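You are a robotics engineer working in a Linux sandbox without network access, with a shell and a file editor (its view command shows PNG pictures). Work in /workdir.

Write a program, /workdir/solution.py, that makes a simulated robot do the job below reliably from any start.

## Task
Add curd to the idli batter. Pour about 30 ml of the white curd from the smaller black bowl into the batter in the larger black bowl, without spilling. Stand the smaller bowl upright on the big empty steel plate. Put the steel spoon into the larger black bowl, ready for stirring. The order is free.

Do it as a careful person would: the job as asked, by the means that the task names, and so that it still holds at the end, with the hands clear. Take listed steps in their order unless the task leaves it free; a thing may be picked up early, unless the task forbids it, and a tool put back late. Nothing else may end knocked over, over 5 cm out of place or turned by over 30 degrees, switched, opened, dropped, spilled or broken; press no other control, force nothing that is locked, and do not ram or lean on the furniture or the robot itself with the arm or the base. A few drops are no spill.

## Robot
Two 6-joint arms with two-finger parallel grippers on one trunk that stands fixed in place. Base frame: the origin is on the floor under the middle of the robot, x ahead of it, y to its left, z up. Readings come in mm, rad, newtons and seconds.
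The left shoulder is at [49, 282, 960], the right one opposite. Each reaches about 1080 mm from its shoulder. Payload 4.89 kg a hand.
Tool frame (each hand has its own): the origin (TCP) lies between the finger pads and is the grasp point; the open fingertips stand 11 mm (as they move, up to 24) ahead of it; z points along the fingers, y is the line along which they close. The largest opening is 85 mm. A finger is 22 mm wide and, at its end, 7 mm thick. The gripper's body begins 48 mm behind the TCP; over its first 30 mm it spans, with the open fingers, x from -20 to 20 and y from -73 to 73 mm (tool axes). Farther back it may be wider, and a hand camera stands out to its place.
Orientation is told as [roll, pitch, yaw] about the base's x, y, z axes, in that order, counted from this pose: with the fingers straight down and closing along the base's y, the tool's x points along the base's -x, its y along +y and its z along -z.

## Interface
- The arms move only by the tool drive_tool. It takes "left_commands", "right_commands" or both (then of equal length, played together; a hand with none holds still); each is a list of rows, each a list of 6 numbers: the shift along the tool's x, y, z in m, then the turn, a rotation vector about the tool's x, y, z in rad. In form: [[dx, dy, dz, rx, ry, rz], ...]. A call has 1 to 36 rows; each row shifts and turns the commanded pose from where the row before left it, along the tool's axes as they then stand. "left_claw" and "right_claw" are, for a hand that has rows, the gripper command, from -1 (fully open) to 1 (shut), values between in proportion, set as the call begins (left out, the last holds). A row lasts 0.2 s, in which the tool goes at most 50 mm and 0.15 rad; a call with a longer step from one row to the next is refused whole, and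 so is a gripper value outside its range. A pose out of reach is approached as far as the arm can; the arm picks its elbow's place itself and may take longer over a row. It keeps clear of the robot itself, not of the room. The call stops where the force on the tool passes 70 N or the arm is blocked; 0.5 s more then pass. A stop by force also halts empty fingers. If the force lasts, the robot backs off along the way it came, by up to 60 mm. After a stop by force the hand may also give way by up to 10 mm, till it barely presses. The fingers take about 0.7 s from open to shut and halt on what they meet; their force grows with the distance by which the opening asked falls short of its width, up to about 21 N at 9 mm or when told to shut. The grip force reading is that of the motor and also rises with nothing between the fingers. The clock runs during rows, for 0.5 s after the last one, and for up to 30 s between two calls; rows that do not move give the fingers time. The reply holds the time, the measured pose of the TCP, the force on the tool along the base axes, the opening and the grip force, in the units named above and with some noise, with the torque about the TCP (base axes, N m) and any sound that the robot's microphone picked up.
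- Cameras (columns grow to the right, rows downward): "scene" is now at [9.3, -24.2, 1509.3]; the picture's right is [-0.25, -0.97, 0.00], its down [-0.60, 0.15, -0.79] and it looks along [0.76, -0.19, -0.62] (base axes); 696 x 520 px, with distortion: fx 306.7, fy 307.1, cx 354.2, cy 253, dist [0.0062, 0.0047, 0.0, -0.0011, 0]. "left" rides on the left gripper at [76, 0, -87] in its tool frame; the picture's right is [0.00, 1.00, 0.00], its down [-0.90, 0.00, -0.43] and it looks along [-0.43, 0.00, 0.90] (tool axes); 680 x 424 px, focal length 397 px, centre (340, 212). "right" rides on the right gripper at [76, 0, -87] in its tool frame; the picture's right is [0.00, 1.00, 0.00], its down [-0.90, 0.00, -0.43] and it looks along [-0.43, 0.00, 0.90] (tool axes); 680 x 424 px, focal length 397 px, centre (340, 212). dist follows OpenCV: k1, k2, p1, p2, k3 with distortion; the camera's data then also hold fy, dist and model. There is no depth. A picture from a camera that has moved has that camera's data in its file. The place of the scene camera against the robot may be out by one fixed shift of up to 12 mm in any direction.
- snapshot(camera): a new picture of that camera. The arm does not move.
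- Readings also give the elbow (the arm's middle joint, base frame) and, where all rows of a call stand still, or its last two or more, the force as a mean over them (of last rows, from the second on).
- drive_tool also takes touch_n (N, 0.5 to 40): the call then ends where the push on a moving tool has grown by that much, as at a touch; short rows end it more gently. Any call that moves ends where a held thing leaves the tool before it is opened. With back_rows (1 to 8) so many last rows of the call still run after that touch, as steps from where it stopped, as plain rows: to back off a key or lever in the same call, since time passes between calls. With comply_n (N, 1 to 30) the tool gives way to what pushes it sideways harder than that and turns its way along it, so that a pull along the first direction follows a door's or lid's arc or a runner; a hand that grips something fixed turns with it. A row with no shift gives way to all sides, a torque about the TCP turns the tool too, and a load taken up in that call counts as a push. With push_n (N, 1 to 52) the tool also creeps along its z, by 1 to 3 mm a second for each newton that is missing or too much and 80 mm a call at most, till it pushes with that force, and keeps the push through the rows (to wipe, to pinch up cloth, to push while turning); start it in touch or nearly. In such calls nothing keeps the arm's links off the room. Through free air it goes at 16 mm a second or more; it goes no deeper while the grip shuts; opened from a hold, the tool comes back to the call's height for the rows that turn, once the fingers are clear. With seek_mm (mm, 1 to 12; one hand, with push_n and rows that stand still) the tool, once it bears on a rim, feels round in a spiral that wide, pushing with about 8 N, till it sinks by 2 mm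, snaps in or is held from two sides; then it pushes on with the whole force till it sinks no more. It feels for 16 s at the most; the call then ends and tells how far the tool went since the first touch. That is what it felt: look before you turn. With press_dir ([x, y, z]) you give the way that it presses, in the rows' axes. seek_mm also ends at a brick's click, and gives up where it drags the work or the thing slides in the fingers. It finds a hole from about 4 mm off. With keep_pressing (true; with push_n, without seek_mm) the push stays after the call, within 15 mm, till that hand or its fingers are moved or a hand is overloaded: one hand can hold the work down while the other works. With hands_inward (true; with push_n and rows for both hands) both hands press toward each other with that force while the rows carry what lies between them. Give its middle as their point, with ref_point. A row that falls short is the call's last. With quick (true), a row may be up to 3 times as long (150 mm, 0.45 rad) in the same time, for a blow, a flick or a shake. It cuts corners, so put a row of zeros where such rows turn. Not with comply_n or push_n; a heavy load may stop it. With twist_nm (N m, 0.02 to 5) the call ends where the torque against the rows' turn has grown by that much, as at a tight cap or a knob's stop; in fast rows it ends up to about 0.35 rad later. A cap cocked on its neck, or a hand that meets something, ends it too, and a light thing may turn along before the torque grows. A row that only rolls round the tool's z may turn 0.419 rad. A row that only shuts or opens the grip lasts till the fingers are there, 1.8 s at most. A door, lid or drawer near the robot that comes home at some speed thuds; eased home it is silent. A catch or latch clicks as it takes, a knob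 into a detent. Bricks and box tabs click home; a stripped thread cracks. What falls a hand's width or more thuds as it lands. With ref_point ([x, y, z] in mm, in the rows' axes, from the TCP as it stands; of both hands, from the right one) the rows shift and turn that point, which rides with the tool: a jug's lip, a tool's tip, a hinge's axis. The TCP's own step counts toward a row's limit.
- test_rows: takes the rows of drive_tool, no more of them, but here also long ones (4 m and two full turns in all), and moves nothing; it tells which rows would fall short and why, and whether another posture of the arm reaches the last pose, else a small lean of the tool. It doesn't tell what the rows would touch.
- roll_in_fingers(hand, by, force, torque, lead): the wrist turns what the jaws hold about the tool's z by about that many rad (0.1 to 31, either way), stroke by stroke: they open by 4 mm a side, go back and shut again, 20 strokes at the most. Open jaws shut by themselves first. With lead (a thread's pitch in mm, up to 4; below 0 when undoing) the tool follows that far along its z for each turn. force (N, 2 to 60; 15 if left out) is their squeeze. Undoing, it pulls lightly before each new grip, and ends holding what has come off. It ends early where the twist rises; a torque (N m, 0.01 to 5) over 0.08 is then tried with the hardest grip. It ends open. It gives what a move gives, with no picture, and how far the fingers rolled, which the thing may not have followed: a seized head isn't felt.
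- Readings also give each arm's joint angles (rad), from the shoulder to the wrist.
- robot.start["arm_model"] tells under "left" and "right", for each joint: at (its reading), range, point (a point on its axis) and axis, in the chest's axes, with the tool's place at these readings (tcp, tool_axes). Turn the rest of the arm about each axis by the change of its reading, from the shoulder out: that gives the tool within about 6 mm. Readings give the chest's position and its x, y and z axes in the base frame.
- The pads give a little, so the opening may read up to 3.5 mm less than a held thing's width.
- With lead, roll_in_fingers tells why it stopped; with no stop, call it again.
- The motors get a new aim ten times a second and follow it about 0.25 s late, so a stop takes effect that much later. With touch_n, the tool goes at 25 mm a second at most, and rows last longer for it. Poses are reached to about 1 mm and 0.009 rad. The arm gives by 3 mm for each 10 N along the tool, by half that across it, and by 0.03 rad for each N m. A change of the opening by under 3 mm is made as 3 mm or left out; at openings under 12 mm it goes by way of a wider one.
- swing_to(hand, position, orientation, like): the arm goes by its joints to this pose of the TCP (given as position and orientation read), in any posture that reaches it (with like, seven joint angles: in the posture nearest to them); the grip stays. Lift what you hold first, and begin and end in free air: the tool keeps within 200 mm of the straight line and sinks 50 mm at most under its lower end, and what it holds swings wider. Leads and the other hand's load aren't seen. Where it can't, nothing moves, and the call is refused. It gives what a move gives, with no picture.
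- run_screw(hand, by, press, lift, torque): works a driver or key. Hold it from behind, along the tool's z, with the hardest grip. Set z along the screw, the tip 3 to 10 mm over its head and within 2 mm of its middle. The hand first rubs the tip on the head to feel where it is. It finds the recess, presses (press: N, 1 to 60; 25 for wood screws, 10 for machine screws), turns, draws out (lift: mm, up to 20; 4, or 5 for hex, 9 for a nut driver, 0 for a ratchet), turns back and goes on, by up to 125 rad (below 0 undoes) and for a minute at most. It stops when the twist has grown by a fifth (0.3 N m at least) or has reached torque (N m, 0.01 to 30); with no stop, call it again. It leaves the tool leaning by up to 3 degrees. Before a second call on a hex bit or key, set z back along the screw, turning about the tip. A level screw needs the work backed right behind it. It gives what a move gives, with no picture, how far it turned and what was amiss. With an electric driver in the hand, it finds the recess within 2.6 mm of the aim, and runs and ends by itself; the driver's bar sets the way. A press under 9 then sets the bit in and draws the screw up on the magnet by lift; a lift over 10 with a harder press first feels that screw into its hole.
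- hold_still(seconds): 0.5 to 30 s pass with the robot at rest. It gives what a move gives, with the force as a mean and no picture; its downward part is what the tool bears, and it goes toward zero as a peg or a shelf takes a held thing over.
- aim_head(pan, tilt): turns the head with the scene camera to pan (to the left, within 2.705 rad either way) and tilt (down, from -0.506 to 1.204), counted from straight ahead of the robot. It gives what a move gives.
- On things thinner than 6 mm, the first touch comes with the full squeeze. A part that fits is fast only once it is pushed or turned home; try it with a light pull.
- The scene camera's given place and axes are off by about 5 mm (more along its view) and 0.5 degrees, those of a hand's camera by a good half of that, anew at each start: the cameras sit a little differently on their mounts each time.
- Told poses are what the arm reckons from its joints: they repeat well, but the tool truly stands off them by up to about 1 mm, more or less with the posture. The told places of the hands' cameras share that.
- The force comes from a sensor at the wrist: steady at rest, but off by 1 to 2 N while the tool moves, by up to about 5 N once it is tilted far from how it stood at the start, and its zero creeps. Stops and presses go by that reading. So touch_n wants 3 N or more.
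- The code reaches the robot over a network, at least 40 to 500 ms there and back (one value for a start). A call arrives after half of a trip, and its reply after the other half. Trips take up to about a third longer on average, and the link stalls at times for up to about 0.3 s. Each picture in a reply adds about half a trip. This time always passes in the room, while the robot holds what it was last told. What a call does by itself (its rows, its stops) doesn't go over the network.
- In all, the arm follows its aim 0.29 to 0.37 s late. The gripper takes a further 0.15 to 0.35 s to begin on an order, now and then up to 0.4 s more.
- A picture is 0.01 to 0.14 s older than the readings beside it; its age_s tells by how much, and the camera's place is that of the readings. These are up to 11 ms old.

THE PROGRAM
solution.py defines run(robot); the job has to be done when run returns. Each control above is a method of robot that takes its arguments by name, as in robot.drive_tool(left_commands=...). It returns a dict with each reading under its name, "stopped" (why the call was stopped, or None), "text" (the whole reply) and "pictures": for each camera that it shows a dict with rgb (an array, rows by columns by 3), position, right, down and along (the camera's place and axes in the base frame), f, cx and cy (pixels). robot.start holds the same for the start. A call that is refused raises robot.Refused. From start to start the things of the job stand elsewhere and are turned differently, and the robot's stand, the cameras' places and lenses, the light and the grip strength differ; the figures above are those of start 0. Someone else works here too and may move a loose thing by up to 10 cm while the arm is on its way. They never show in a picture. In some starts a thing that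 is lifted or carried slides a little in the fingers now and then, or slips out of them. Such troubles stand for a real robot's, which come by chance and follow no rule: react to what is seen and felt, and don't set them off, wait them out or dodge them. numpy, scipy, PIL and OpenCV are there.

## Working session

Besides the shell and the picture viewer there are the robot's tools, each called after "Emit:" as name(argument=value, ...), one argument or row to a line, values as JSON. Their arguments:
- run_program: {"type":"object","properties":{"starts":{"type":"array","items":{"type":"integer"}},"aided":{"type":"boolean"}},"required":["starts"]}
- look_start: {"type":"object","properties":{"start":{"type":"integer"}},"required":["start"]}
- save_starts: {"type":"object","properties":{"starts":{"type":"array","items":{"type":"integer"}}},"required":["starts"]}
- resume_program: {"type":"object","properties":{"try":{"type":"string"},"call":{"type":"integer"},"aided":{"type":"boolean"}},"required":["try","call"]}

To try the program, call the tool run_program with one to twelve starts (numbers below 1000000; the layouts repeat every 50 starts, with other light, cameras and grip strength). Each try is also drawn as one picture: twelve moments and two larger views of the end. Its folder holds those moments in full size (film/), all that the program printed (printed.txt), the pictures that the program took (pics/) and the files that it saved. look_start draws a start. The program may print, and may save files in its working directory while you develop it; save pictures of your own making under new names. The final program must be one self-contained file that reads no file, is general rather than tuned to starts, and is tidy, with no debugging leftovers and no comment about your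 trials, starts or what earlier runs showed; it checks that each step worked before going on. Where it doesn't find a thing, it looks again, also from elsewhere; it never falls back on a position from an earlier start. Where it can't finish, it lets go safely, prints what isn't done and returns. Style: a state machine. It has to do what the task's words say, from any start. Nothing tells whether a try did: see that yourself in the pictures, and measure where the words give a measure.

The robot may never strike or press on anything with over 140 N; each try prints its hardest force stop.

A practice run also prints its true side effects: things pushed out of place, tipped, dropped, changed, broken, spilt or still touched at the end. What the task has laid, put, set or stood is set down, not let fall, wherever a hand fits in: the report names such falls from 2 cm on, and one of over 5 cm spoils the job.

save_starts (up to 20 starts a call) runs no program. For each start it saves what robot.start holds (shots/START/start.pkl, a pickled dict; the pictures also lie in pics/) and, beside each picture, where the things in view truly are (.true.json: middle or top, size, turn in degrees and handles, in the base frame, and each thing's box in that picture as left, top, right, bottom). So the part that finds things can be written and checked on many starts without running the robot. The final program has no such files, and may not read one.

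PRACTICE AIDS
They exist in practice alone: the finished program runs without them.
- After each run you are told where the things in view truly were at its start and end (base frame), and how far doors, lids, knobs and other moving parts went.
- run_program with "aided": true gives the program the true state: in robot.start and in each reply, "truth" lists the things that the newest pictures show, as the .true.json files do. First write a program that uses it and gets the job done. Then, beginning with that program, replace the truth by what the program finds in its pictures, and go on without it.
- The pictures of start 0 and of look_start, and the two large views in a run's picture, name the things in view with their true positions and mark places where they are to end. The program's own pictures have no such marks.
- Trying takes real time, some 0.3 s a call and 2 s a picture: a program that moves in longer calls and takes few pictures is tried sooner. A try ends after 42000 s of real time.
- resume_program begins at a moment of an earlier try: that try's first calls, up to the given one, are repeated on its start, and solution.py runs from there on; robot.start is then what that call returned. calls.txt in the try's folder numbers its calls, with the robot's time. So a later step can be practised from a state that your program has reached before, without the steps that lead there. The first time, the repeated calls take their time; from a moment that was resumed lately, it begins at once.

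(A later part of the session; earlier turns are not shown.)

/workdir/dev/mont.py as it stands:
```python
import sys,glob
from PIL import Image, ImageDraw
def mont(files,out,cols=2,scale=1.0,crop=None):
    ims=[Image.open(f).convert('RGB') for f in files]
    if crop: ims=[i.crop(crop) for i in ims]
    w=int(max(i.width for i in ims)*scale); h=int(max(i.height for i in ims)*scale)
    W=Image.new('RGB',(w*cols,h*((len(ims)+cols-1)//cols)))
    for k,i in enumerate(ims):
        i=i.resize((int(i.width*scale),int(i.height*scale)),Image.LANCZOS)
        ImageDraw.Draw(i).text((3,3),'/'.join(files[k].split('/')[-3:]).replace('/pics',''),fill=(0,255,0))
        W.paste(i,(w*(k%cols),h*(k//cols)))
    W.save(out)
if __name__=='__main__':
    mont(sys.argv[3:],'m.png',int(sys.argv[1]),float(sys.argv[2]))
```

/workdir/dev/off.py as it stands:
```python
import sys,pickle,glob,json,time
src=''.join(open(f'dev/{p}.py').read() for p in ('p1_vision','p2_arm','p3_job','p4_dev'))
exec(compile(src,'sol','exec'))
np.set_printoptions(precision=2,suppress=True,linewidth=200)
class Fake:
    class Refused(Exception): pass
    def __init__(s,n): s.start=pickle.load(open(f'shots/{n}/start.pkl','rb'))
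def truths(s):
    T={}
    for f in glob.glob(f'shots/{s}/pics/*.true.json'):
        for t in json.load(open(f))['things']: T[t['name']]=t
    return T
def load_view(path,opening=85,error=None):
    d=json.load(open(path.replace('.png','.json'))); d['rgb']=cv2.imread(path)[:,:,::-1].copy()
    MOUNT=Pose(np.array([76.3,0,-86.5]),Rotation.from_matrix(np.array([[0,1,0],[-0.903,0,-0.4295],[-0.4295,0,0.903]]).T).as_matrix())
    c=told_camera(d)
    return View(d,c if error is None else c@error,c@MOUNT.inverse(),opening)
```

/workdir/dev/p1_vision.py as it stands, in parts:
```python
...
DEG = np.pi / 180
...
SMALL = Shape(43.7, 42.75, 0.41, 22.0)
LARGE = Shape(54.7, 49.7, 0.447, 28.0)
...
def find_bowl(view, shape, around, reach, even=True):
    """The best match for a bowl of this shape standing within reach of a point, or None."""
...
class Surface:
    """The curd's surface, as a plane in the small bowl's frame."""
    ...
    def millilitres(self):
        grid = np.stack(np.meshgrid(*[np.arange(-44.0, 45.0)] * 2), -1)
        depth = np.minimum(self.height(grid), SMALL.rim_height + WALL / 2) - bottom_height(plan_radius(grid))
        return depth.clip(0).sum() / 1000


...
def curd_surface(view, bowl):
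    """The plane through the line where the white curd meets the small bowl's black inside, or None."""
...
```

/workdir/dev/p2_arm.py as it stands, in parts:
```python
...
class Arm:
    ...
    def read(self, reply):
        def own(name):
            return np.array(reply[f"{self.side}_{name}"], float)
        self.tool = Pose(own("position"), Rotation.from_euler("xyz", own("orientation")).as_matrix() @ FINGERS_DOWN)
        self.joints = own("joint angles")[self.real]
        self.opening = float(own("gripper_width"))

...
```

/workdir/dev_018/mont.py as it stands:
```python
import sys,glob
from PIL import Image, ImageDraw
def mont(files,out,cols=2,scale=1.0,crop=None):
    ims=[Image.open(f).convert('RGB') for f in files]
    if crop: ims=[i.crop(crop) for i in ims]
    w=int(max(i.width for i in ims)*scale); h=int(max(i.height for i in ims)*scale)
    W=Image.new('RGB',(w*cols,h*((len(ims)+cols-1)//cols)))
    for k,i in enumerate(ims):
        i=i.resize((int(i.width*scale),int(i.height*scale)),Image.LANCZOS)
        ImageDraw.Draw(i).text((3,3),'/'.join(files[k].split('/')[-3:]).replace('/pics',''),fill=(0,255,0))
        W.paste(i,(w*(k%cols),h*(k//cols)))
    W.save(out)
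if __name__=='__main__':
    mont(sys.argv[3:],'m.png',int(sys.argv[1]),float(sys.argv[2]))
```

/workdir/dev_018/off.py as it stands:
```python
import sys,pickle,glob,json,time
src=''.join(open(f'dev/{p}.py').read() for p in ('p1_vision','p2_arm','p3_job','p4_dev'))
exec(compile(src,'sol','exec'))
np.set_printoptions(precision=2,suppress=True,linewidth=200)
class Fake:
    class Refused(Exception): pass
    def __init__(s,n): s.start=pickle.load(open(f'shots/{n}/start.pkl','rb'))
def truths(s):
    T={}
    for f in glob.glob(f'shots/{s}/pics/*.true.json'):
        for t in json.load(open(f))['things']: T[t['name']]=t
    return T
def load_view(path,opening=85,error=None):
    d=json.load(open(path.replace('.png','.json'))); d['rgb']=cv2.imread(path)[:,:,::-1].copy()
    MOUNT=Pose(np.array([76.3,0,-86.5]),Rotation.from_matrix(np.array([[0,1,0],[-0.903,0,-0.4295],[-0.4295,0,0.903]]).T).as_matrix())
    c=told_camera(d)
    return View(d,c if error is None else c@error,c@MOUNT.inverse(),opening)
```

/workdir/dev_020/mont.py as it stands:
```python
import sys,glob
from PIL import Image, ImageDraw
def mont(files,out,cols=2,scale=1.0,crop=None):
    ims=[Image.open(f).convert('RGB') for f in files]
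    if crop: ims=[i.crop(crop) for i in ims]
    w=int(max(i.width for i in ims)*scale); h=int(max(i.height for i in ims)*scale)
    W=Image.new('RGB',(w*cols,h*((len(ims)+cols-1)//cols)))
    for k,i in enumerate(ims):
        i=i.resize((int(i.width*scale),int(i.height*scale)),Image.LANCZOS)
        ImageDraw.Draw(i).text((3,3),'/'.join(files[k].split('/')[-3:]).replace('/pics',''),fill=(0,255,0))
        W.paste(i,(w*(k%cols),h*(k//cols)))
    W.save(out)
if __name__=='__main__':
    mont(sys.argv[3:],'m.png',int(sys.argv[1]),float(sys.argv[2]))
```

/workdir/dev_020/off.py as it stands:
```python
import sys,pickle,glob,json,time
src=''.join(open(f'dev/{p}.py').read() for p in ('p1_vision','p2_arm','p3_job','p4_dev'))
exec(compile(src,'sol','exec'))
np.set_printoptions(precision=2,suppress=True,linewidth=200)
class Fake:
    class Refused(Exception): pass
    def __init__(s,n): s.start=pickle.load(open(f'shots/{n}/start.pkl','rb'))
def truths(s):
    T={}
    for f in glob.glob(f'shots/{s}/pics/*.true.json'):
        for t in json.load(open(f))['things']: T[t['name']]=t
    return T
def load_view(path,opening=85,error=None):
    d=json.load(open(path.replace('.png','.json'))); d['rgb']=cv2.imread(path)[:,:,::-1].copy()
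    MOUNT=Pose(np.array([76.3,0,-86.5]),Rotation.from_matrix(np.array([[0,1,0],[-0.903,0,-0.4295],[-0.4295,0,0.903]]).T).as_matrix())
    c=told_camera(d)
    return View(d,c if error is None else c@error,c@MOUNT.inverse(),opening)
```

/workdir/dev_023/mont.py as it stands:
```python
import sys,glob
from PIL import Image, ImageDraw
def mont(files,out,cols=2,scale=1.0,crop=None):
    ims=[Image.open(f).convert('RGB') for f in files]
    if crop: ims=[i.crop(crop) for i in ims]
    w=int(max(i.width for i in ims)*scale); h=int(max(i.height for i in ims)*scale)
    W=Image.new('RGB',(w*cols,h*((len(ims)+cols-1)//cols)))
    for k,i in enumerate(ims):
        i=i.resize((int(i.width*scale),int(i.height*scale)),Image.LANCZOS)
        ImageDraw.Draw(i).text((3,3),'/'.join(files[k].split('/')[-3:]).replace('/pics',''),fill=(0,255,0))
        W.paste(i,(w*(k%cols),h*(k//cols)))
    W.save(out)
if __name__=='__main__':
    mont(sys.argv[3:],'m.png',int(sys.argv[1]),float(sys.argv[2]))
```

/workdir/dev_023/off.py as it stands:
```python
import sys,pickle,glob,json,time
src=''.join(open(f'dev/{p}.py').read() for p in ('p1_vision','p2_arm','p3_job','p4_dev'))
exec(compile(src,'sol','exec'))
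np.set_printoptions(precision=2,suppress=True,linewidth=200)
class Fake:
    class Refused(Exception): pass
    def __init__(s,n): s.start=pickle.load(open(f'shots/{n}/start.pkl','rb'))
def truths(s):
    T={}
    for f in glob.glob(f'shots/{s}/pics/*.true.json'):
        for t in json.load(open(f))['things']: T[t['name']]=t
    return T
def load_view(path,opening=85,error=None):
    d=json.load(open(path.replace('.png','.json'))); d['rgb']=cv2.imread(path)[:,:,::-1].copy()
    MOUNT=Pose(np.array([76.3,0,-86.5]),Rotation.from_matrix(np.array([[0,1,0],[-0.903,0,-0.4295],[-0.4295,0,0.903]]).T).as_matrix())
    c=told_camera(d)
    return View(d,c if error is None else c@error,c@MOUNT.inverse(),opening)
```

Emit:
run_program(
  starts=[26,27,28,29,30,31,32],
  aided=false,
)

```text
start 26: the program ran to its end; ended at 304 s after 148 calls; force stops 0; side effects: none; picture: runs/025_start26/film.png
truly, at the start (base frame, mm): small black bowl middle [885.0, 233.0, 890.0], turned -86.0 degrees; large black bowl middle [733.0, 207.0, 894.0], turned 167.0 degrees; large steel plate middle [625.0, -190.0, 880.0], turned -90.0 degrees; steel spoon middle [607.0, 59.0, 872.0], turned 55.0 degrees; long spoon middle [643.0, 364.0, 880.0], turned -142.0 degrees; drink stirrer middle [648.0, 369.0, 884.0], turned 179.0 degrees; long spoon middle [643.0, 418.0, 880.0], turned 152.0 degrees; long spoon middle [648.0, 394.0, 870.0], turned -163.0 degrees; long spoon middle [642.0, 448.0, 880.0], turned 164.0 degrees; long spoon middle [691.0, 369.0, 875.0], turned -21.0 degrees; drink stirrer middle [702.0, 418.0, 898.0], turned 11.0 degrees; long spoon middle [692.0, 398.0, 874.0], turned -29.0 degrees; long spoon middle [652.0, 433.0, 861.0], turned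 -161.0 degrees; long spoon middle [697.0, 457.0, 880.0], turned 28.0 degrees; cutlery caddy middle [670.0, 428.0, 834.0], turned -90.0 degrees; small spoon middle [647.0, 480.0, 823.0], turned -179.0 degrees
truly, at the end (base frame, mm): small black bowl middle [624.0, -188.0, 894.0], turned -107.0 degrees; large black bowl middle [733.0, 207.0, 894.0], turned 167.0 degrees; large steel plate middle [625.0, -190.0, 880.0], turned -90.0 degrees; steel spoon middle [692.0, 191.0, 911.0], turned 21.0 degrees; long spoon middle [643.0, 364.0, 880.0], turned -142.0 degrees; drink stirrer middle [648.0, 369.0, 884.0], turned 179.0 degrees; long spoon middle [643.0, 418.0, 880.0], turned 152.0 degrees; long spoon middle [648.0, 394.0, 870.0], turned -163.0 degrees; long spoon middle [642.0, 448.0, 880.0], turned 164.0 degrees; long spoon middle [691.0, 369.0, 875.0], turned -21.0 degrees; drink stirrer middle [702.0, 418.0, 898.0], turned 11.0 degrees; long spoon middle [692.0, 398.0, 874.0], turned -29.0 degrees; long spoon middle [652.0, 433.0, 861.0], turned -161.0 degrees; long spoon middle [697.0, 457.0, 880.0], turned 28.0 degrees; cutlery caddy middle [670.0, 428.0, 834.0], turned -90.0 degrees; small spoon middle [647.0, 480.0, 823.0], turned -179.0 degrees
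pour: the small bowl has slid toward the fingertips
About 18 ml of curd have been poured.
About 40 ml of curd have been poured.
lay_spoon: the left hand did not get where it should (stopped in row 4 (left hand): the held thing left the tool; the commanded pose is now the measured one)
grip_spoon: the spoon is not under the fingers

start 27: the program ran to its end; ended at 134 s after 65 calls; force stops 0; side effects: none; picture: runs/025_start27/film.png
truly, at the start (base frame, mm): small black bowl middle [841.0, 253.0, 890.0], turned -174.0 degrees; large black bowl middle [740.0, 122.0, 894.0], turned -93.0 degrees; large steel plate middle [575.0, -190.0, 880.0], turned -90.0 degrees; steel spoon middle [649.0, 245.0, 872.0], turned -26.0 degrees; long spoon middle [593.0, 364.0, 880.0], turned -142.0 degrees; drink stirrer middle [598.0, 369.0, 884.0], turned 179.0 degrees; long spoon middle [593.0, 418.0, 880.0], turned 152.0 degrees; long spoon middle [592.0, 448.0, 880.0], turned 164.0 degrees; long spoon middle [598.0, 394.0, 870.0], turned -163.0 degrees; drink stirrer middle [652.0, 418.0, 898.0], turned 11.0 degrees; long spoon middle [641.0, 369.0, 875.0], turned -21.0 degrees; long spoon middle [642.0, 398.0, 874.0], turned -29.0 degrees; long spoon middle [602.0, 433.0, 861.0], turned -161.0 degrees; long spoon middle [647.0, 456.0, 880.0], turned 28.0 degrees
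truly, at the end (base frame, mm): small black bowl middle [582.0, -190.0, 894.0], turned 176.0 degrees; large black bowl middle [740.0, 122.0, 894.0], turned -93.0 degrees; large steel plate middle [575.0, -190.0, 880.0], turned -90.0 degrees; steel spoon middle [700.0, 98.0, 912.0], turned 32.0 degrees; long spoon middle [593.0, 364.0, 880.0], turned -142.0 degrees; drink stirrer middle [598.0, 369.0, 884.0], turned 179.0 degrees; long spoon middle [593.0, 418.0, 880.0], turned 152.0 degrees; long spoon middle [592.0, 448.0, 880.0], turned 164.0 degrees; long spoon middle [598.0, 394.0, 870.0], turned -163.0 degrees; drink stirrer middle [652.0, 418.0, 898.0], turned 11.0 degrees; long spoon middle [641.0, 369.0, 875.0], turned -21.0 degrees; long spoon middle [642.0, 398.0, 874.0], turned -29.0 degrees; long spoon middle [602.0, 433.0, 861.0], turned -161.0 degrees; long spoon middle [647.0, 456.0, 880.0], turned 28.0 degrees
About 30 ml of curd have been poured.

start 28: the program ran to its end; ended at 240 s after 114 calls; force stops 0; side effects: none; picture: runs/025_start28/film.png
truly, at the start (base frame, mm): small black bowl middle [900.0, 183.0, 890.0], turned 156.0 degrees; large black bowl middle [758.0, 161.0, 894.0], turned 5.0 degrees; large steel plate middle [625.0, -190.0, 880.0], turned -90.0 degrees; steel spoon middle [597.0, 239.0, 872.0], turned 161.0 degrees; long spoon middle [643.0, 364.0, 880.0], turned -142.0 degrees; drink stirrer middle [648.0, 369.0, 884.0], turned 179.0 degrees; long spoon middle [643.0, 418.0, 880.0], turned 152.0 degrees; long spoon middle [648.0, 394.0, 870.0], turned -163.0 degrees; long spoon middle [642.0, 448.0, 880.0], turned 164.0 degrees; long spoon middle [652.0, 433.0, 861.0], turned -161.0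 degrees; long spoon middle [691.0, 369.0, 875.0], turned -21.0 degrees; drink stirrer middle [702.0, 418.0, 898.0], turned 11.0 degrees; long spoon middle [692.0, 398.0, 874.0], turned -29.0 degrees; long spoon middle [697.0, 456.0, 880.0], turned 28.0 degrees; cutlery caddy middle [670.0, 428.0, 834.0], turned -90.0 degrees; small spoon middle [647.0, 480.0, 823.0], turned -179.0 degrees
truly, at the end (base frame, mm): small black bowl middle [621.0, -191.0, 894.0], turned 156.0 degrees; large black bowl middle [758.0, 161.0, 894.0], turned 5.0 degrees; large steel plate middle [625.0, -190.0, 880.0], turned -90.0 degrees; steel spoon middle [720.0, 138.0, 911.0], turned 31.0 degrees; long spoon middle [643.0, 364.0, 880.0], turned -142.0 degrees; drink stirrer middle [648.0, 369.0, 884.0], turned 179.0 degrees; long spoon middle [643.0, 418.0, 880.0], turned 152.0 degrees; long spoon middle [648.0, 394.0, 870.0], turned -163.0 degrees; long spoon middle [642.0, 448.0, 880.0], turned 164.0 degrees; long spoon middle [652.0, 433.0, 861.0], turned -161.0 degrees; long spoon middle [691.0, 369.0, 875.0], turned -21.0 degrees; drink stirrer middle [702.0, 418.0, 898.0], turned 11.0 degrees; long spoon middle [692.0, 398.0, 874.0], turned -29.0 degrees; long spoon middle [697.0, 456.0, 880.0], turned 28.0 degrees; cutlery caddy middle [670.0, 428.0, 834.0], turned -90.0 degrees; small spoon middle [647.0, 480.0, 823.0], turned -179.0 degrees
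lay_spoon: the left hand did not get where it should (stopped in row 4 (left hand): the held thing left the tool; the commanded pose is now the measured one)
Not done: making sure of the amount poured.

start 29: the program ran to its end; ended at 148 s after 65 calls; force stops 0; side effects: none; picture: runs/025_start29/film.png
truly, at the start (base frame, mm): small black bowl middle [870.0, 208.0, 890.0], turned -93.0 degrees; large black bowl middle [691.0, 164.0, 894.0], turned 150.0 degrees; large steel plate middle [575.0, -190.0, 880.0], turned -90.0 degrees; steel spoon middle [514.0, 66.0, 872.0], turned 150.0 degrees; long spoon middle [593.0, 364.0, 880.0], turned -142.0 degrees; drink stirrer middle [598.0, 369.0, 884.0], turned 179.0 degrees; long spoon middle [598.0, 394.0, 870.0], turned -163.0 degrees; long spoon middle [593.0, 418.0, 880.0], turned 152.0 degrees; long spoon middle [641.0, 369.0, 875.0], turned -21.0 degrees; drink stirrer middle [652.0, 418.0, 898.0], turned 11.0 degrees; long spoon middle [642.0, 398.0, 874.0], turned -29.0 degrees; long spoon middle [592.0, 448.0, 880.0], turned 164.0 degrees; long spoon middle [602.0, 433.0, 861.0], turned -161.0 degrees; long spoon middle [647.0, 456.0, 880.0], turned 28.0 degrees; cutlery caddy middle [620.0, 428.0, 834.0], turned -90.0 degrees; small spoon middle [597.0, 480.0, 823.0], turned -179.0 degrees
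truly, at the end (base frame, mm): small black bowl middle [582.0, -190.0, 894.0], turned -83.0 degrees; large black bowl middle [691.0, 164.0, 894.0], turned 150.0 degrees; large steel plate middle [575.0, -190.0, 880.0], turned -90.0 degrees; steel spoon middle [651.0, 149.0, 910.0], turned 20.0 degrees; long spoon middle [593.0, 364.0, 880.0], turned -142.0 degrees; drink stirrer middle [598.0, 369.0, 884.0], turned 179.0 degrees; long spoon middle [598.0, 394.0, 870.0], turned -163.0 degrees; long spoon middle [593.0, 418.0, 880.0], turned 152.0 degrees; long spoon middle [641.0, 369.0, 875.0], turned -21.0 degrees; drink stirrer middle [652.0, 418.0, 898.0], turned 11.0 degrees; long spoon middle [642.0, 398.0, 874.0], turned -29.0 degrees; long spoon middle [592.0, 448.0, 880.0], turned 164.0 degrees; long spoon middle [602.0, 433.0, 861.0], turned -161.0 degrees; long spoon middle [647.0, 456.0, 880.0], turned 28.0 degrees; cutlery caddy middle [620.0, 428.0, 834.0], turned -90.0 degrees; small spoon middle [597.0, 480.0, 823.0], turned -179.0 degrees
About 31 ml of curd have been poured.

start 30: the program ran to its end; ended at 169 s after 75 calls; force stops 0; side effects: none; picture: runs/025_start30/film.png
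truly, at the start (base frame, mm): small black bowl middle [791.0, 255.0, 890.0], turned 179.0 degrees; large black bowl middle [790.0, 122.0, 894.0], turned -93.0 degrees; large steel plate middle [625.0, -190.0, 880.0], turned -90.0 degrees; steel spoon middle [633.0, 201.0, 872.0], turned 170.0 degrees; long spoon middle [643.0, 364.0, 880.0], turned -142.0 degrees; drink stirrer middle [648.0, 369.0, 884.0], turned 179.0 degrees; long spoon middle [643.0, 418.0, 880.0], turned 152.0 degrees; long spoon middle [648.0, 394.0, 870.0], turned -163.0 degrees; long spoon middle [642.0, 448.0, 880.0], turned 164.0 degrees; long spoon middle [691.0, 369.0, 875.0], turned -21.0 degrees; drink stirrer middle [702.0, 418.0, 898.0], turned 11.0 degrees; long spoon middle [692.0, 398.0, 874.0], turned -29.0 degrees; long spoon middle [652.0, 433.0, 861.0], turned -161.0 degrees; long spoon middle [697.0, 456.0, 880.0], turned 28.0 degrees; green chilli middle [755.0, -86.0, 891.0], turned 83.0 degrees; green chilli middle [752.0, -88.0, 876.0], turned 93.0 degrees
truly, at the end (base frame, mm): small black bowl middle [625.0, -190.0, 894.0], turned 138.0 degrees; large black bowl middle [790.0, 122.0, 894.0], turned -93.0 degrees; large steel plate middle [625.0, -190.0, 880.0], turned -90.0 degrees; steel spoon middle [764.0, 89.0, 910.0], turned 51.0 degrees; long spoon middle [643.0, 364.0, 880.0], turned -142.0 degrees; drink stirrer middle [648.0, 369.0, 884.0], turned 179.0 degrees; long spoon middle [643.0, 418.0, 880.0], turned 152.0 degrees; long spoon middle [648.0, 394.0, 870.0], turned -163.0 degrees; long spoon middle [642.0, 448.0, 880.0], turned 164.0 degrees; long spoon middle [691.0, 369.0, 875.0], turned -21.0 degrees; drink stirrer middle [702.0, 418.0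, 898.0], turned 11.0 degrees; long spoon middle [692.0, 398.0, 874.0], turned -29.0 degrees; long spoon middle [652.0, 433.0, 861.0], turned -161.0 degrees; long spoon middle [697.0, 456.0, 880.0], turned 28.0 degrees
About 30 ml of curd have been poured.
grip_spoon: the spoon is not under the fingers

start 31: the program ran to its end; ended at 247 s after 108 calls; force stops 0; side effects: none; picture: runs/025_start31/film.png
truly, at the start (base frame, mm): small black bowl middle [935.0, 183.0, 890.0], turned -86.0 degrees; large black bowl middle [618.0, 108.0, 894.0], turned 111.0 degrees; large steel plate middle [675.0, -240.0, 880.0], turned -90.0 degrees; steel spoon middle [759.0, 219.0, 872.0], turned 180.0 degrees; long spoon middle [693.0, 314.0, 880.0], turned -142.0 degrees; drink stirrer middle [698.0, 319.0, 884.0], turned 179.0 degrees; long spoon middle [693.0, 368.0, 880.0], turned 152.0 degrees; long spoon middle [692.0, 398.0, 880.0], turned 164.0 degrees; long spoon middle [698.0, 344.0, 870.0], turned -163.0 degrees; long spoon middle [702.0, 383.0, 861.0], turned -161.0 degrees; drink stirrer middle [752.0, 368.0, 898.0], turned 11.0 degrees; long spoon middle [741.0, 319.0, 875.0], turned -21.0 degrees; long spoon middle [742.0, 348.0, 874.0], turned -29.0 degrees; long spoon middle [747.0, 406.0, 880.0], turned 28.0 degrees
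truly, at the end (base frame, mm): small black bowl middle [675.0, -241.0, 894.0], turned -112.0 degrees; large black bowl middle [618.0, 108.0, 894.0], turned 111.0 degrees; large steel plate middle [675.0, -240.0, 880.0], turned -90.0 degrees; steel spoon middle [579.0, 93.0, 911.0], turned 21.0 degrees; long spoon middle [693.0, 314.0, 880.0], turned -142.0 degrees; drink stirrer middle [698.0, 319.0, 884.0], turned 179.0 degrees; long spoon middle [693.0, 368.0, 880.0], turned 152.0 degrees; long spoon middle [692.0, 398.0, 880.0], turned 164.0 degrees; long spoon middle [698.0, 344.0, 870.0], turned -163.0 degrees; long spoon middle [702.0, 383.0, 861.0], turned -161.0 degrees; drink stirrer middle [752.0, 368.0, 898.0], turned 11.0 degrees; long spoon middle [741.0, 319.0, 875.0], turned -21.0 degrees; long spoon middle [742.0, 348.0, 874.0], turned -29.0 degrees; long spoon middle [747.0, 406.0, 880.0], turned 28.0 degrees
lift_bowl: the left hand did not get where it should (stopped in row 5 (left hand): the held thing left the tool; the commanded pose is now the measured one)
Not done: making sure of the amount poured.

start 32: the program ran to its end; ended at 133 s after 65 calls; force stops 0; side effects: none; picture: runs/025_start32/film.png
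truly, at the start (base frame, mm): small black bowl middle [874.0, 133.0, 890.0], turned 108.0 degrees; large black bowl middle [735.0, 156.0, 894.0], turned -163.0 degrees; large steel plate middle [625.0, -240.0, 880.0], turned -90.0 degrees; steel spoon middle [581.0, 40.0, 872.0], turned 149.0 degrees; long spoon middle [643.0, 314.0, 880.0], turned -142.0 degrees; drink stirrer middle [648.0, 319.0, 884.0], turned 179.0 degrees; long spoon middle [643.0, 368.0, 880.0], turned 152.0 degrees; long spoon middle [648.0, 344.0, 870.0], turned -163.0 degrees; long spoon middle [642.0, 398.0, 880.0], turned 164.0 degrees; drink stirrer middle [702.0, 368.0, 898.0], turned 11.0 degrees; long spoon middle [652.0, 383.0, 861.0], turned -161.0 degrees; long spoon middle [691.0, 319.0, 875.0], turned -21.0 degrees; long spoon middle [692.0, 348.0, 874.0], turned -29.0 degrees; long spoon middle [697.0, 406.0, 880.0], turned 28.0 degrees
truly, at the end (base frame, mm): small black bowl middle [628.0, -238.0, 894.0], turned 68.0 degrees; large black bowl middle [735.0, 156.0, 894.0], turned -163.0 degrees; large steel plate middle [625.0, -240.0, 880.0], turned -90.0 degrees; steel spoon middle [696.0, 140.0, 911.0], turned 21.0 degrees; long spoon middle [643.0, 314.0, 880.0], turned -142.0 degrees; drink stirrer middle [648.0, 319.0, 884.0], turned 179.0 degrees; long spoon middle [643.0, 368.0, 880.0], turned 152.0 degrees; long spoon middle [648.0, 344.0, 870.0], turned -163.0 degrees; long spoon middle [642.0, 398.0, 880.0], turned 164.0 degrees; drink stirrer middle [702.0, 368.0, 898.0], turned 11.0 degrees; long spoon middle [652.0, 383.0, 861.0], turned -161.0 degrees; long spoon middle [691.0, 319.0, 875.0], turned -21.0 degrees; long spoon middle [692.0, 348.0,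 874.0], turned -29.0 degrees; long spoon middle [697.0, 406.0, 880.0], turned 28.0 degrees
About 31 ml of curd have been poured.
```

```bash
cd /workdir && python3 dev/mont.py 6 0.39 $(ls runs/025_start26/pics/*_left.png | sed -n 2,43p); cat runs/025_start26/printed.txt
```

```text
pour: the small bowl has slid toward the fingertips
About 18 ml of curd have been poured.
About 40 ml of curd have been poured.
lay_spoon: the left hand did not get where it should (stopped in row 4 (left hand): the held thing left the tool; the commanded pose is now the measured one)
grip_spoon: the spoon is not under the fingers
```

View /workdir/m.png

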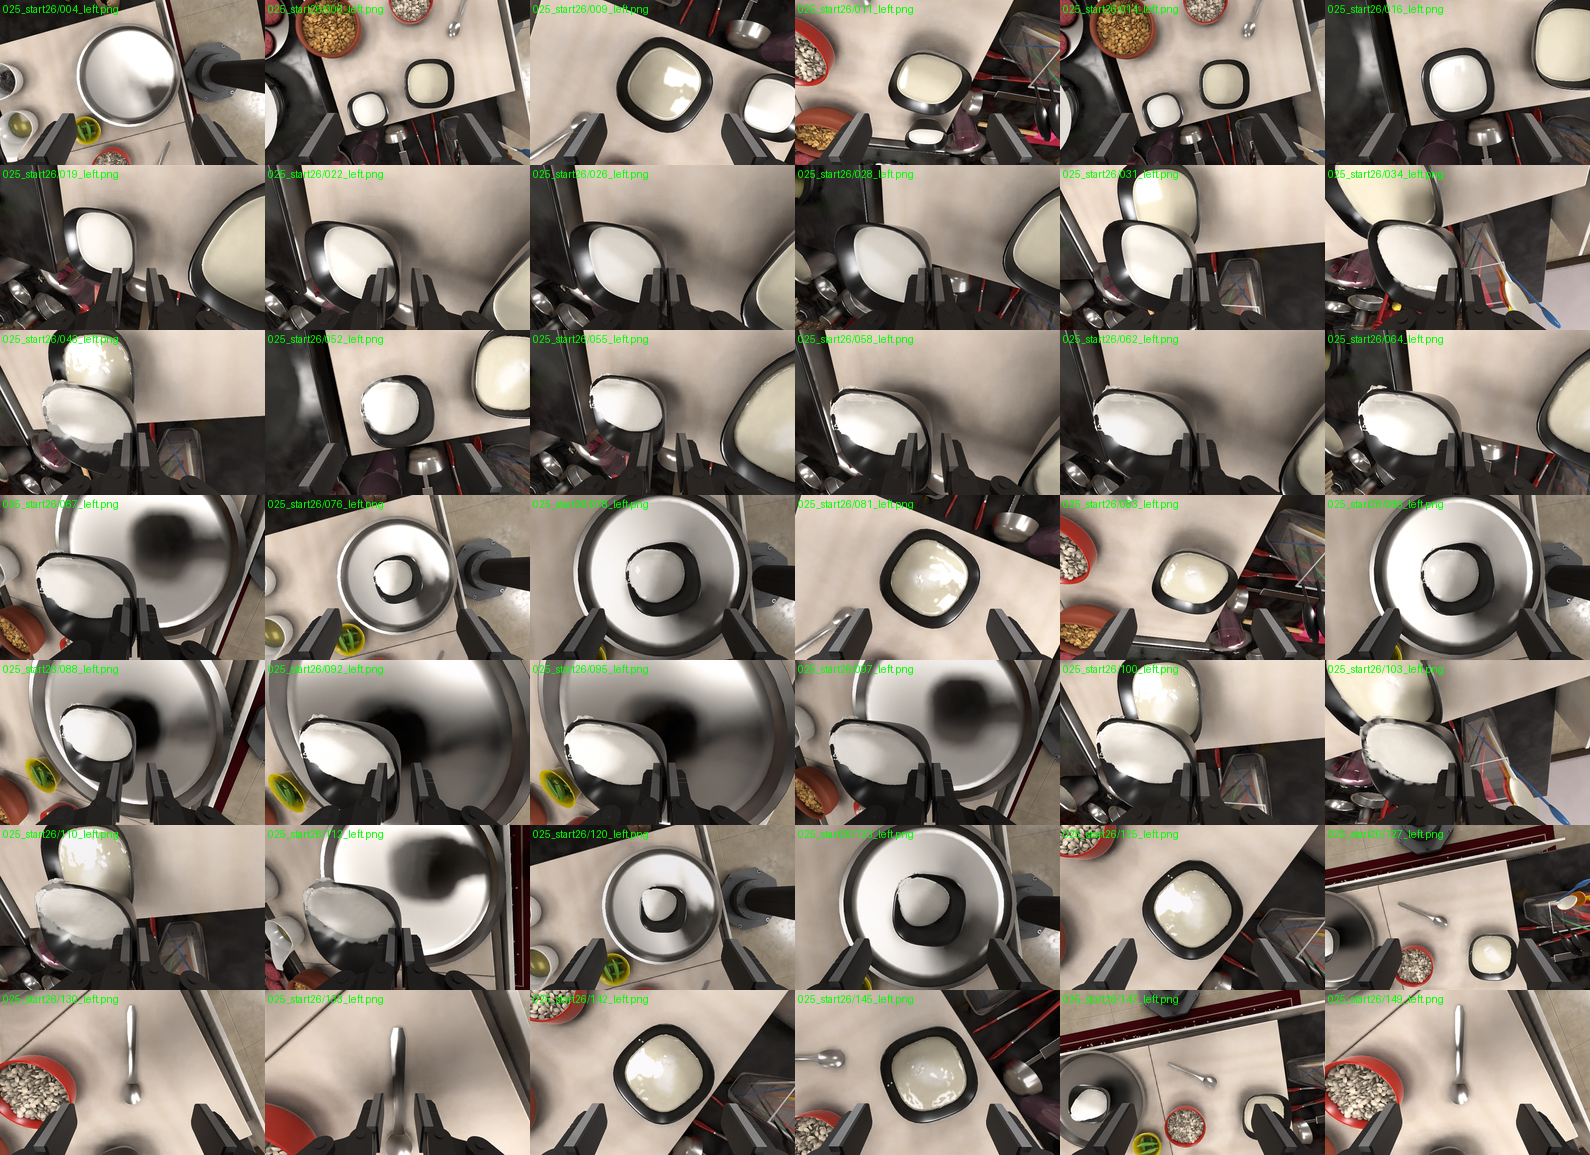

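```bash
cd /workdir && cat > dev/t_26.py <<'E'
exec(open('dev/off.py').read())
import builtins
P=builtins.print; log=lambda *w: P('    ',*(np.round(x,2) if not isinstance(x,str) else x for x in w))
run=sys.argv[1]; ims=[]; first=None
for n in sys.argv[2:]:
    f=f'{run}/pics/{int(n[1:]):03d}_left.png'; v=load_view(f,85); a=v.camera.R[:,2]
    d=(898-v.camera.p[2])/a[2]; at=v.camera.p+a*d; at[2]=868
    if n[0]=='L':
        b=find_bowl(v,LARGE,at,40); first=first or b.level; P(n,'level',b.level,LARGE.millilitres(first,b.level))
    else:
        b=find_bowl(v,SMALL,at,40,even=n[0]=='E'); P(n,b and (b.pose.p,b.level,b.rim_found,b.black,b.match))
        if b:
            s=curd_surface(v,b); P('   ',s and (s.millilitres,s.slant/DEG), b.level and Surface(b.level,np.zeros(2)).millilitres)
    im=cv2.imread(f)[62:362,190:490]; ims.append(cv2.resize(im,None,fx=1.3,fy=1.3))
while len(ims)%4: ims.append(ims[0]*0)
cv2.imwrite('m.png',np.vstack([np.hstack(ims[k:k+4]) for k in range(0,len(ims),4)]))
E
python3 dev/t_26.py runs/025_start26 E16 U52 U78 U123 L9 L81 L125 L142; sed -n 20,36p runs/025_start26/calls.txt;  sed -n 72,86p runs/025_start26/calls.txt
```

```text
E16 (array([883.09, 235.38, 875.72]), np.float64(29.57453657868932), 95, np.float64(0.9333333333333333), np.float64(0.8958333333333334))
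     surface 120 0.99 29.87 [ 0.26 -0.21]
    (np.float64(94.69733992771401), np.float64(0.33324610597062415)) 93.28730402393505
U52 (array([883.15, 232.34, 875.87]), None, 88, np.float64(0.7583333333333333), np.float64(0.7333333333333333))
     surface 89 0.62 23.64 [ 21.15 -16.98]
    (np.float64(75.16804237922678), np.float64(26.239938981682545)) None
U78 (array([ 622.72, -185.93,  879.81]), None, 90, np.float64(0.9666666666666667), np.float64(0.75))
     surface 95 0.67 22.68 [ 19.8  -16.38]
    (np.float64(70.24598191560042), np.float64(24.92878977429828)) None
U123 (array([ 622.13, -185.46,  879.94]), None, 88, np.float64(0.8), np.float64(0.7333333333333333))
     surface 103 0.88 15.85 [ 23.52 -23.87]
    (np.float64(48.1994996825757), np.float64(31.827678461561092)) None
L9 level 33.12191019074754 0.0
L81 level 33.92782816437171 5.939528216040659
L125 level 33.90761929794055 5.789453645363176
L142 level 33.92372700688655 5.909067560104545
20 40.5 s drive_tool
21 40.6 s snapshot
22 42.6 s drive_tool
23 42.8 s snapshot
24 46.3 s drive_tool
25 46.4 s snapshot
26 48.2 s drive_tool
27 51.2 s drive_tool
28 51.3 s snapshot
29 59.4 s drive_tool
30 64.5 s hold_still
31 68.3 s drive_tool
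32 70.9 s hold_still
33 71.0 s snapshot
34 74.9 s drive_tool
35 78.2 s drive_tool
36 80.8 s drive_tool
72 147.0 s snapshot
73 148.7 s drive_tool
74 150.2 s drive_tool
75 150.4 s snapshot
76 152.4 s drive_tool
77 152.5 s snapshot
78 158.2 s drive_tool
79 158.3 s snapshot
80 160.2 s drive_tool
81 163.1 s drive_tool
82 163.3 s snapshot
83 171.3 s drive_tool
84 176.4 s hold_still
85 180.2 s drive_tool
86 182.8 s hold_still
```

View /workdir/m.png

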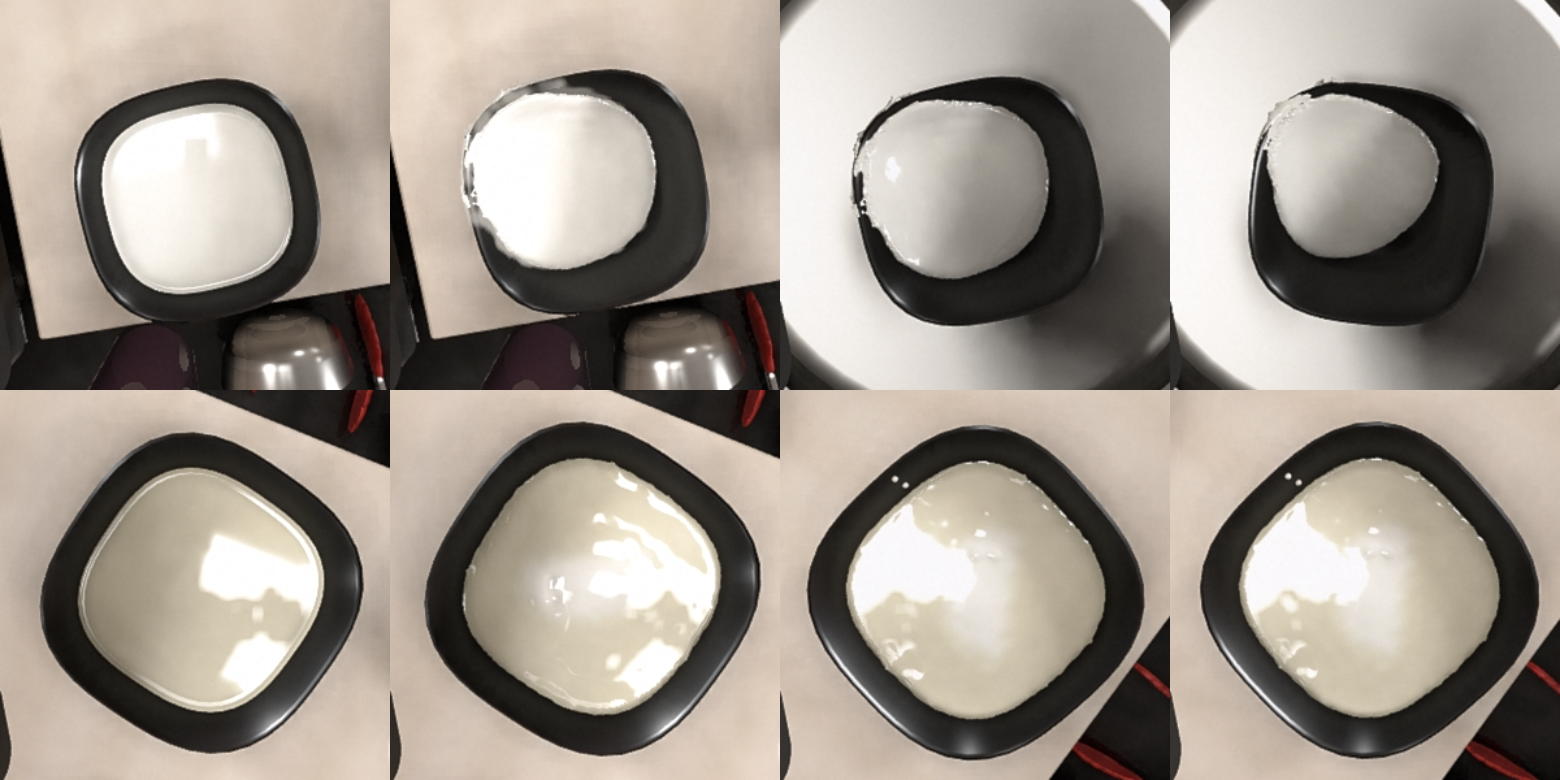

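```bash
cd /workdir && for r in runs/019_* runs/020_* runs/023_*; do echo "$r: $(grep -h 'POUR\|About\|TOP\|^curd\|^surface' $r/log.txt | sed 's/of curd have been poured.//; s/(\[.*\], /(/' | cut -c1-60 | tr '\n' ';' | cut -c1-520)"; done
```

```text
runs/019_start11: curd 77.28 77.28 0.0;surface 41 0.96 26.2 [ 0.28 -0.05];surface 41 0.89 26.35 [ 0.06 -0.07];surface 48 0.93 26.53 [-0.22 -0.16];surface 38 0.8 27.26 [ 4.84 -4.45];[61.7] POUR tilt 71.81 runny False 6.57 (72);surface 28 0.68 29.87 [ 12.09 -16.52];surface 25 0.68 0.7 [41.88 -2.78];surface 102 0.77 12.21 [-27.42 -27.72];!! About 32 ml ;curd left 40.48 36.44;TOP VIEW ml 15.54;
runs/019_start12: curd 90.89 90.89 0.0;surface 39 0.84 29.07 [0.63 0.04];surface 47 0.67 27.96 [3.26 0.51];surface 48 0.97 29.57 [-0.25 -0.06];surface 32 0.81 33.75 [ 0.31 -9.23];[57.2] POUR tilt 57.81 runny False 9.23 (57);surface 26 0.74 32.11 [ 10.47 -12.71];surface 25 0.73 22.08 [ 26.95 -17.32];surface 95 0.71 20.87 [-20.74 -21.37];!! About 21 ml ;curd left 65.16 28.56;TOP VIEW ml 6.98;surface 95 0.71 20.82 [-20.95 -21.54];curd 90.89 65.14 28.81;surface 54 0.4 5.24 [  9.9  -34.39];surface 54 0.4 5.52 [ 10.11 -33.02];surface 54 0
runs/019_start13: curd 84.38 84.38 0.0;surface 50 0.85 27.52 [ 0.78 -0.05];surface 50 0.87 27.5 [ 0.81 -0.06];surface 50 0.93 28.16 [-0.57  0.  ];surface 39 0.68 27.53 [6.81 3.24];[62.0] POUR tilt 63.71 runny False 7.53 (63);surface 28 0.63 31.44 [13.42 21.36];surface 27 0.71 24.56 [25.83 28.24];surface 103 0.75 15.5 [26.12 23.77];!! About 31 ml ;curd left 48.4 33.39;TOP VIEW ml 14.82;
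runs/019_start14: curd 80.33 80.33 0.0;surface 33 0.97 26.52 [2.32 0.6 ];surface 33 0.98 26.53 [2.37 0.59];surface 33 0.97 27.02 [-0.1  -0.11];surface 37 0.81 27.62 [ 5.87 -8.4 ];[58.7] POUR tilt 68.33 runny False 10.2 (67);surface 25 0.76 29.73 [ 10.17 -15.38];surface 27 0.69 17.88 [ 32.12 -24.91];surface 96 0.84 15.84 [ 24.35 -27.02];!! About 25 ml ;curd left 50.44 34.29;TOP VIEW ml 12.61;
runs/019_start7: curd 93.58 93.58 0.0;surface 48 0.78 29.39 [1.39 0.3 ];surface 48 0.76 29.15 [2.02 0.42];surface 48 1.0 30.06 [-0.23 -0.1 ];surface 29 0.97 27.6 [ 19.98 -16.73];[55.5] POUR tilt 40.83 runny True 25.26 (40);surface 52 1.0 20.73 [ 4.02 -4.61];surface 52 0.96 20.78 [ 3.99 -4.64];surface 120 0.99 20.93 [-4.46 -3.92];!! About 37 ml ;curd left 56.48 5.92;TOP VIEW ml 23.3;TOP VIEW ml 23.26;
runs/019_start8: curd 93.46 93.46 0.0;surface 45 0.95 30.83 [-0.37 -1.24];surface 45 0.99 30.08 [-0.01 -0.2 ];surface 48 0.93 30.17 [-0.11  0.1 ];surface 29 0.99 28.12 [ 19.4  -17.96];[55.6] POUR tilt 40.86 runny True 25.58 (40);surface 53 0.91 21.09 [ 3.84 -4.52];surface 53 0.9 20.89 [ 4.26 -4.35];surface 120 0.98 21.31 [-4.48 -4.26];!! About 35 ml ;curd left 57.98 6.17;TOP VIEW ml 23.24;
runs/020_start15: curd 94.64 94.64 0.0;curd 94.64 94.63 0.0;surface 47 0.31 19.32 [22.98  1.05];surface 49 0.38 24.66 [11.34  0.4 ];surface 48 0.98 29.34 [-0.98 -0.28];surface 36 0.78 29.09 [ 8.55 -4.79];[110.8] POUR tilt 57.63 runny False 9.76 (55);surface 26 0.65 17.88 [24.26 -0.94];surface 25 0.56 18.07 [ 31.24 -20.39];surface 98 0.7 19.13 [-23.56 -21.43];!! About 30 ml ;curd left 59.52 30.4;TOP VIEW ml 33.09;
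runs/020_start16: curd 82.8 82.8 0.0;surface 37 0.97 27.36 [ 0.42 -0.12];surface 37 0.92 27.5 [ 0.2  -0.11];surface 47 0.94 27.75 [-0.24  0.21];surface 38 0.75 27.86 [ 6.81 -5.37];[63.1] POUR tilt 67.02 runny False 8.64 (66);surface 28 0.66 30.69 [ 15.3  -18.36];surface 24 0.73 4.16 [41.23 -6.12];surface 97 0.62 13.28 [-30.59 -29.75];!! About 30 ml ;curd left 47.08 39.42;TOP VIEW ml 33.0;
runs/020_start17: curd 79.81 79.81 0.0;surface 51 0.72 24.89 [ 0.57 -0.44];surface 51 0.73 25.04 [ 0.19 -0.49];surface 51 0.87 25.41 [-0.9 -0.2];surface 46 0.73 25.89 [ 8.32 -1.64];[62.9] POUR tilt 69.82 runny False 8.47 (69);surface 28 0.73 38.58 [  6.88 -25.84];surface 25 0.46 10.73 [ 36.86 -16.05];surface 119 0.83 14.96 [-21.79 -21.34];!! About 32 ml ;curd left 42.77 29.2;TOP VIEW ml 14.3;TOP VIEW ml 14.3;
runs/020_start18: curd 82.45 82.45 0.0;surface 45 0.91 28.17 [0.06 0.99];surface 46 0.91 28.28 [0.03 1.23];surface 46 0.98 28.01 [-0.22  0.78];surface 31 0.96 24.93 [-17.81 -20.22];[59.7] POUR tilt 42.99 runny True 26.05 (43);surface 51 0.98 19.57 [-5.78 -3.34];surface 51 0.93 19.43 [-5.31 -3.59];surface 120 0.99 19.82 [-4.44 -4.06];!! About 30 ml ;curd left 52.24 6.01;TOP VIEW ml 13.42;TOP VIEW ml 13.48;TOP VIEW ml 13.58;TOP VIEW ml 13.57;TOP VIEW ml 13.26;TOP VIEW ml 13.6;TOP VIEW ml 13.66;
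runs/020_start19: curd 93.03 93.03 0.0;surface 46 0.97 30.35 [0.02 0.67];surface 46 0.99 30.28 [-0.31  0.75];surface 46 0.95 30.06 [0.34 0.24];surface 37 0.52 15.15 [  1.33 -26.84];[66.3] POUR tilt 38.68 runny True 26.87 (38);surface 29 0.89 37.35 [-13.39   0.25];surface 36 0.7 23.75 [ -4.12 -17.29];surface 115 0.92 28.28 [-9.94 -9.76];!! About 3 ml ;curd left 89.58 13.8;TOP VIEW ml -0.06;surface 120 0.93 28.18 [-10.06  -9.72];curd 93.03 89.12 13.85;surface 26 0.85 37.43 [-10.87   3.89];surface 28 0.8 27.19 [ -6.06 -10.74];surface 2
runs/020_start2: curd 74.96 74.96 0.0;surface 46 0.97 26.25 [-0.11  0.82];surface 46 0.98 26.39 [-0.22  1.06];surface 47 0.76 25.66 [ 0.25 -0.41];surface 32 1.0 22.99 [-19.4  -20.85];[62.8] POUR tilt 46.27 runny True 27.42 (45);surface 51 0.95 18.05 [-6.42 -4.95];surface 51 0.94 17.98 [-6.11 -5.  ];surface 120 0.96 18.46 [ 4.98 -4.67];!! About 28 ml ;curd left 47.26 6.81;TOP VIEW ml 14.23;
runs/020_start5: curd 94.32 94.32 0.0;surface 46 0.82 29.65 [1.09 0.31];surface 46 0.83 29.86 [0.69 0.24];surface 46 0.99 30.34 [-0.33 -0.07];surface 30 0.91 37.44 [-3.4  -9.26];[58.4] POUR tilt 57.81 runny False 9.85 (57);surface 24 0.68 13.52 [32.98 -5.49];surface 98 0.85 17.67 [-23.79 -23.46];!! About 34 ml ;curd left 54.94 31.74;TOP VIEW ml 37.32;TOP VIEW ml 37.17;TOP VIEW ml 37.14;
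runs/020_start60: curd 86.59 86.59 0.0;surface 38 0.89 27.89 [1.05 0.19];surface 43 0.88 28.15 [0.57 0.08];surface 54 0.95 28.61 [-0.2  -0.13];curd 86.59 86.59 0.0;surface 38 0.89 27.75 [1.31 0.25];surface 42 0.81 28.0 [1.   0.09];surface 52 0.94 28.63 [-0.26 -0.13];surface 39 0.89 34.3 [-1.79 -9.93];[114.6] POUR tilt 63.56 runny False 10.08 (63);surface 28 0.71 34.03 [ 11.47 -19.92];surface 26 0.69 11.93 [ 37.   -18.47];surface 101 0.84 16.09 [-25.45 -24.26];!! About 31 ml ;curd left 50.36 33.24;TOP VIEW ml 33.24;
runs/023_start15: curd 94.7 94.7 0.0;[94.9] POUR tilt 57.59 runny False 0 (56);surface 97 0.78 18.73 [-23.88 -22.92];!! About 30 ml ;curd left 58.77 31.48;TOP VIEW ml 33.96;
runs/023_start16: curd 82.77 82.77 0.0;[69.0] POUR tilt 67.04 runny False 0 (66);surface 104 0.76 14.09 [-25.48 -25.12];!! About 33 ml ;curd left 43.81 33.76;TOP VIEW ml 34.73;
runs/023_start18: curd 82.44 82.44 0.0;[65.8] POUR tilt 42.99 runny True 0 (42);surface 120 0.99 20.0 [-4.19 -4.45];!! About 30 ml ;curd left 52.92 6.1;TOP VIEW ml 14.61;TOP VIEW ml 14.23;
runs/023_start19: curd 92.95 92.95 0.0;[78.4] POUR tilt 58.79 runny False 0 (58);surface 96 0.85 17.28 [-25.27 -24.28];!! About 33 ml ;curd left 54.66 33.14;TOP VIEW ml 15.89;
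runs/023_start5: curd 94.53 94.53 0.0;[64.1] POUR tilt 57.69 runny False 0 (57);surface 98 0.79 18.59 [-23.89 -22.97];!! About 31 ml ;curd left 58.29 31.51;TOP VIEW ml 14.41;
```

```bash
cd /workdir && python3 dev/mont.py 6 0.39 $(ls runs/025_start28/pics/*_left.png | sed -n 7,24p) $(ls runs/025_start31/pics/*_left.png | sed -n 7,30p)
```

```text
(no output)
```

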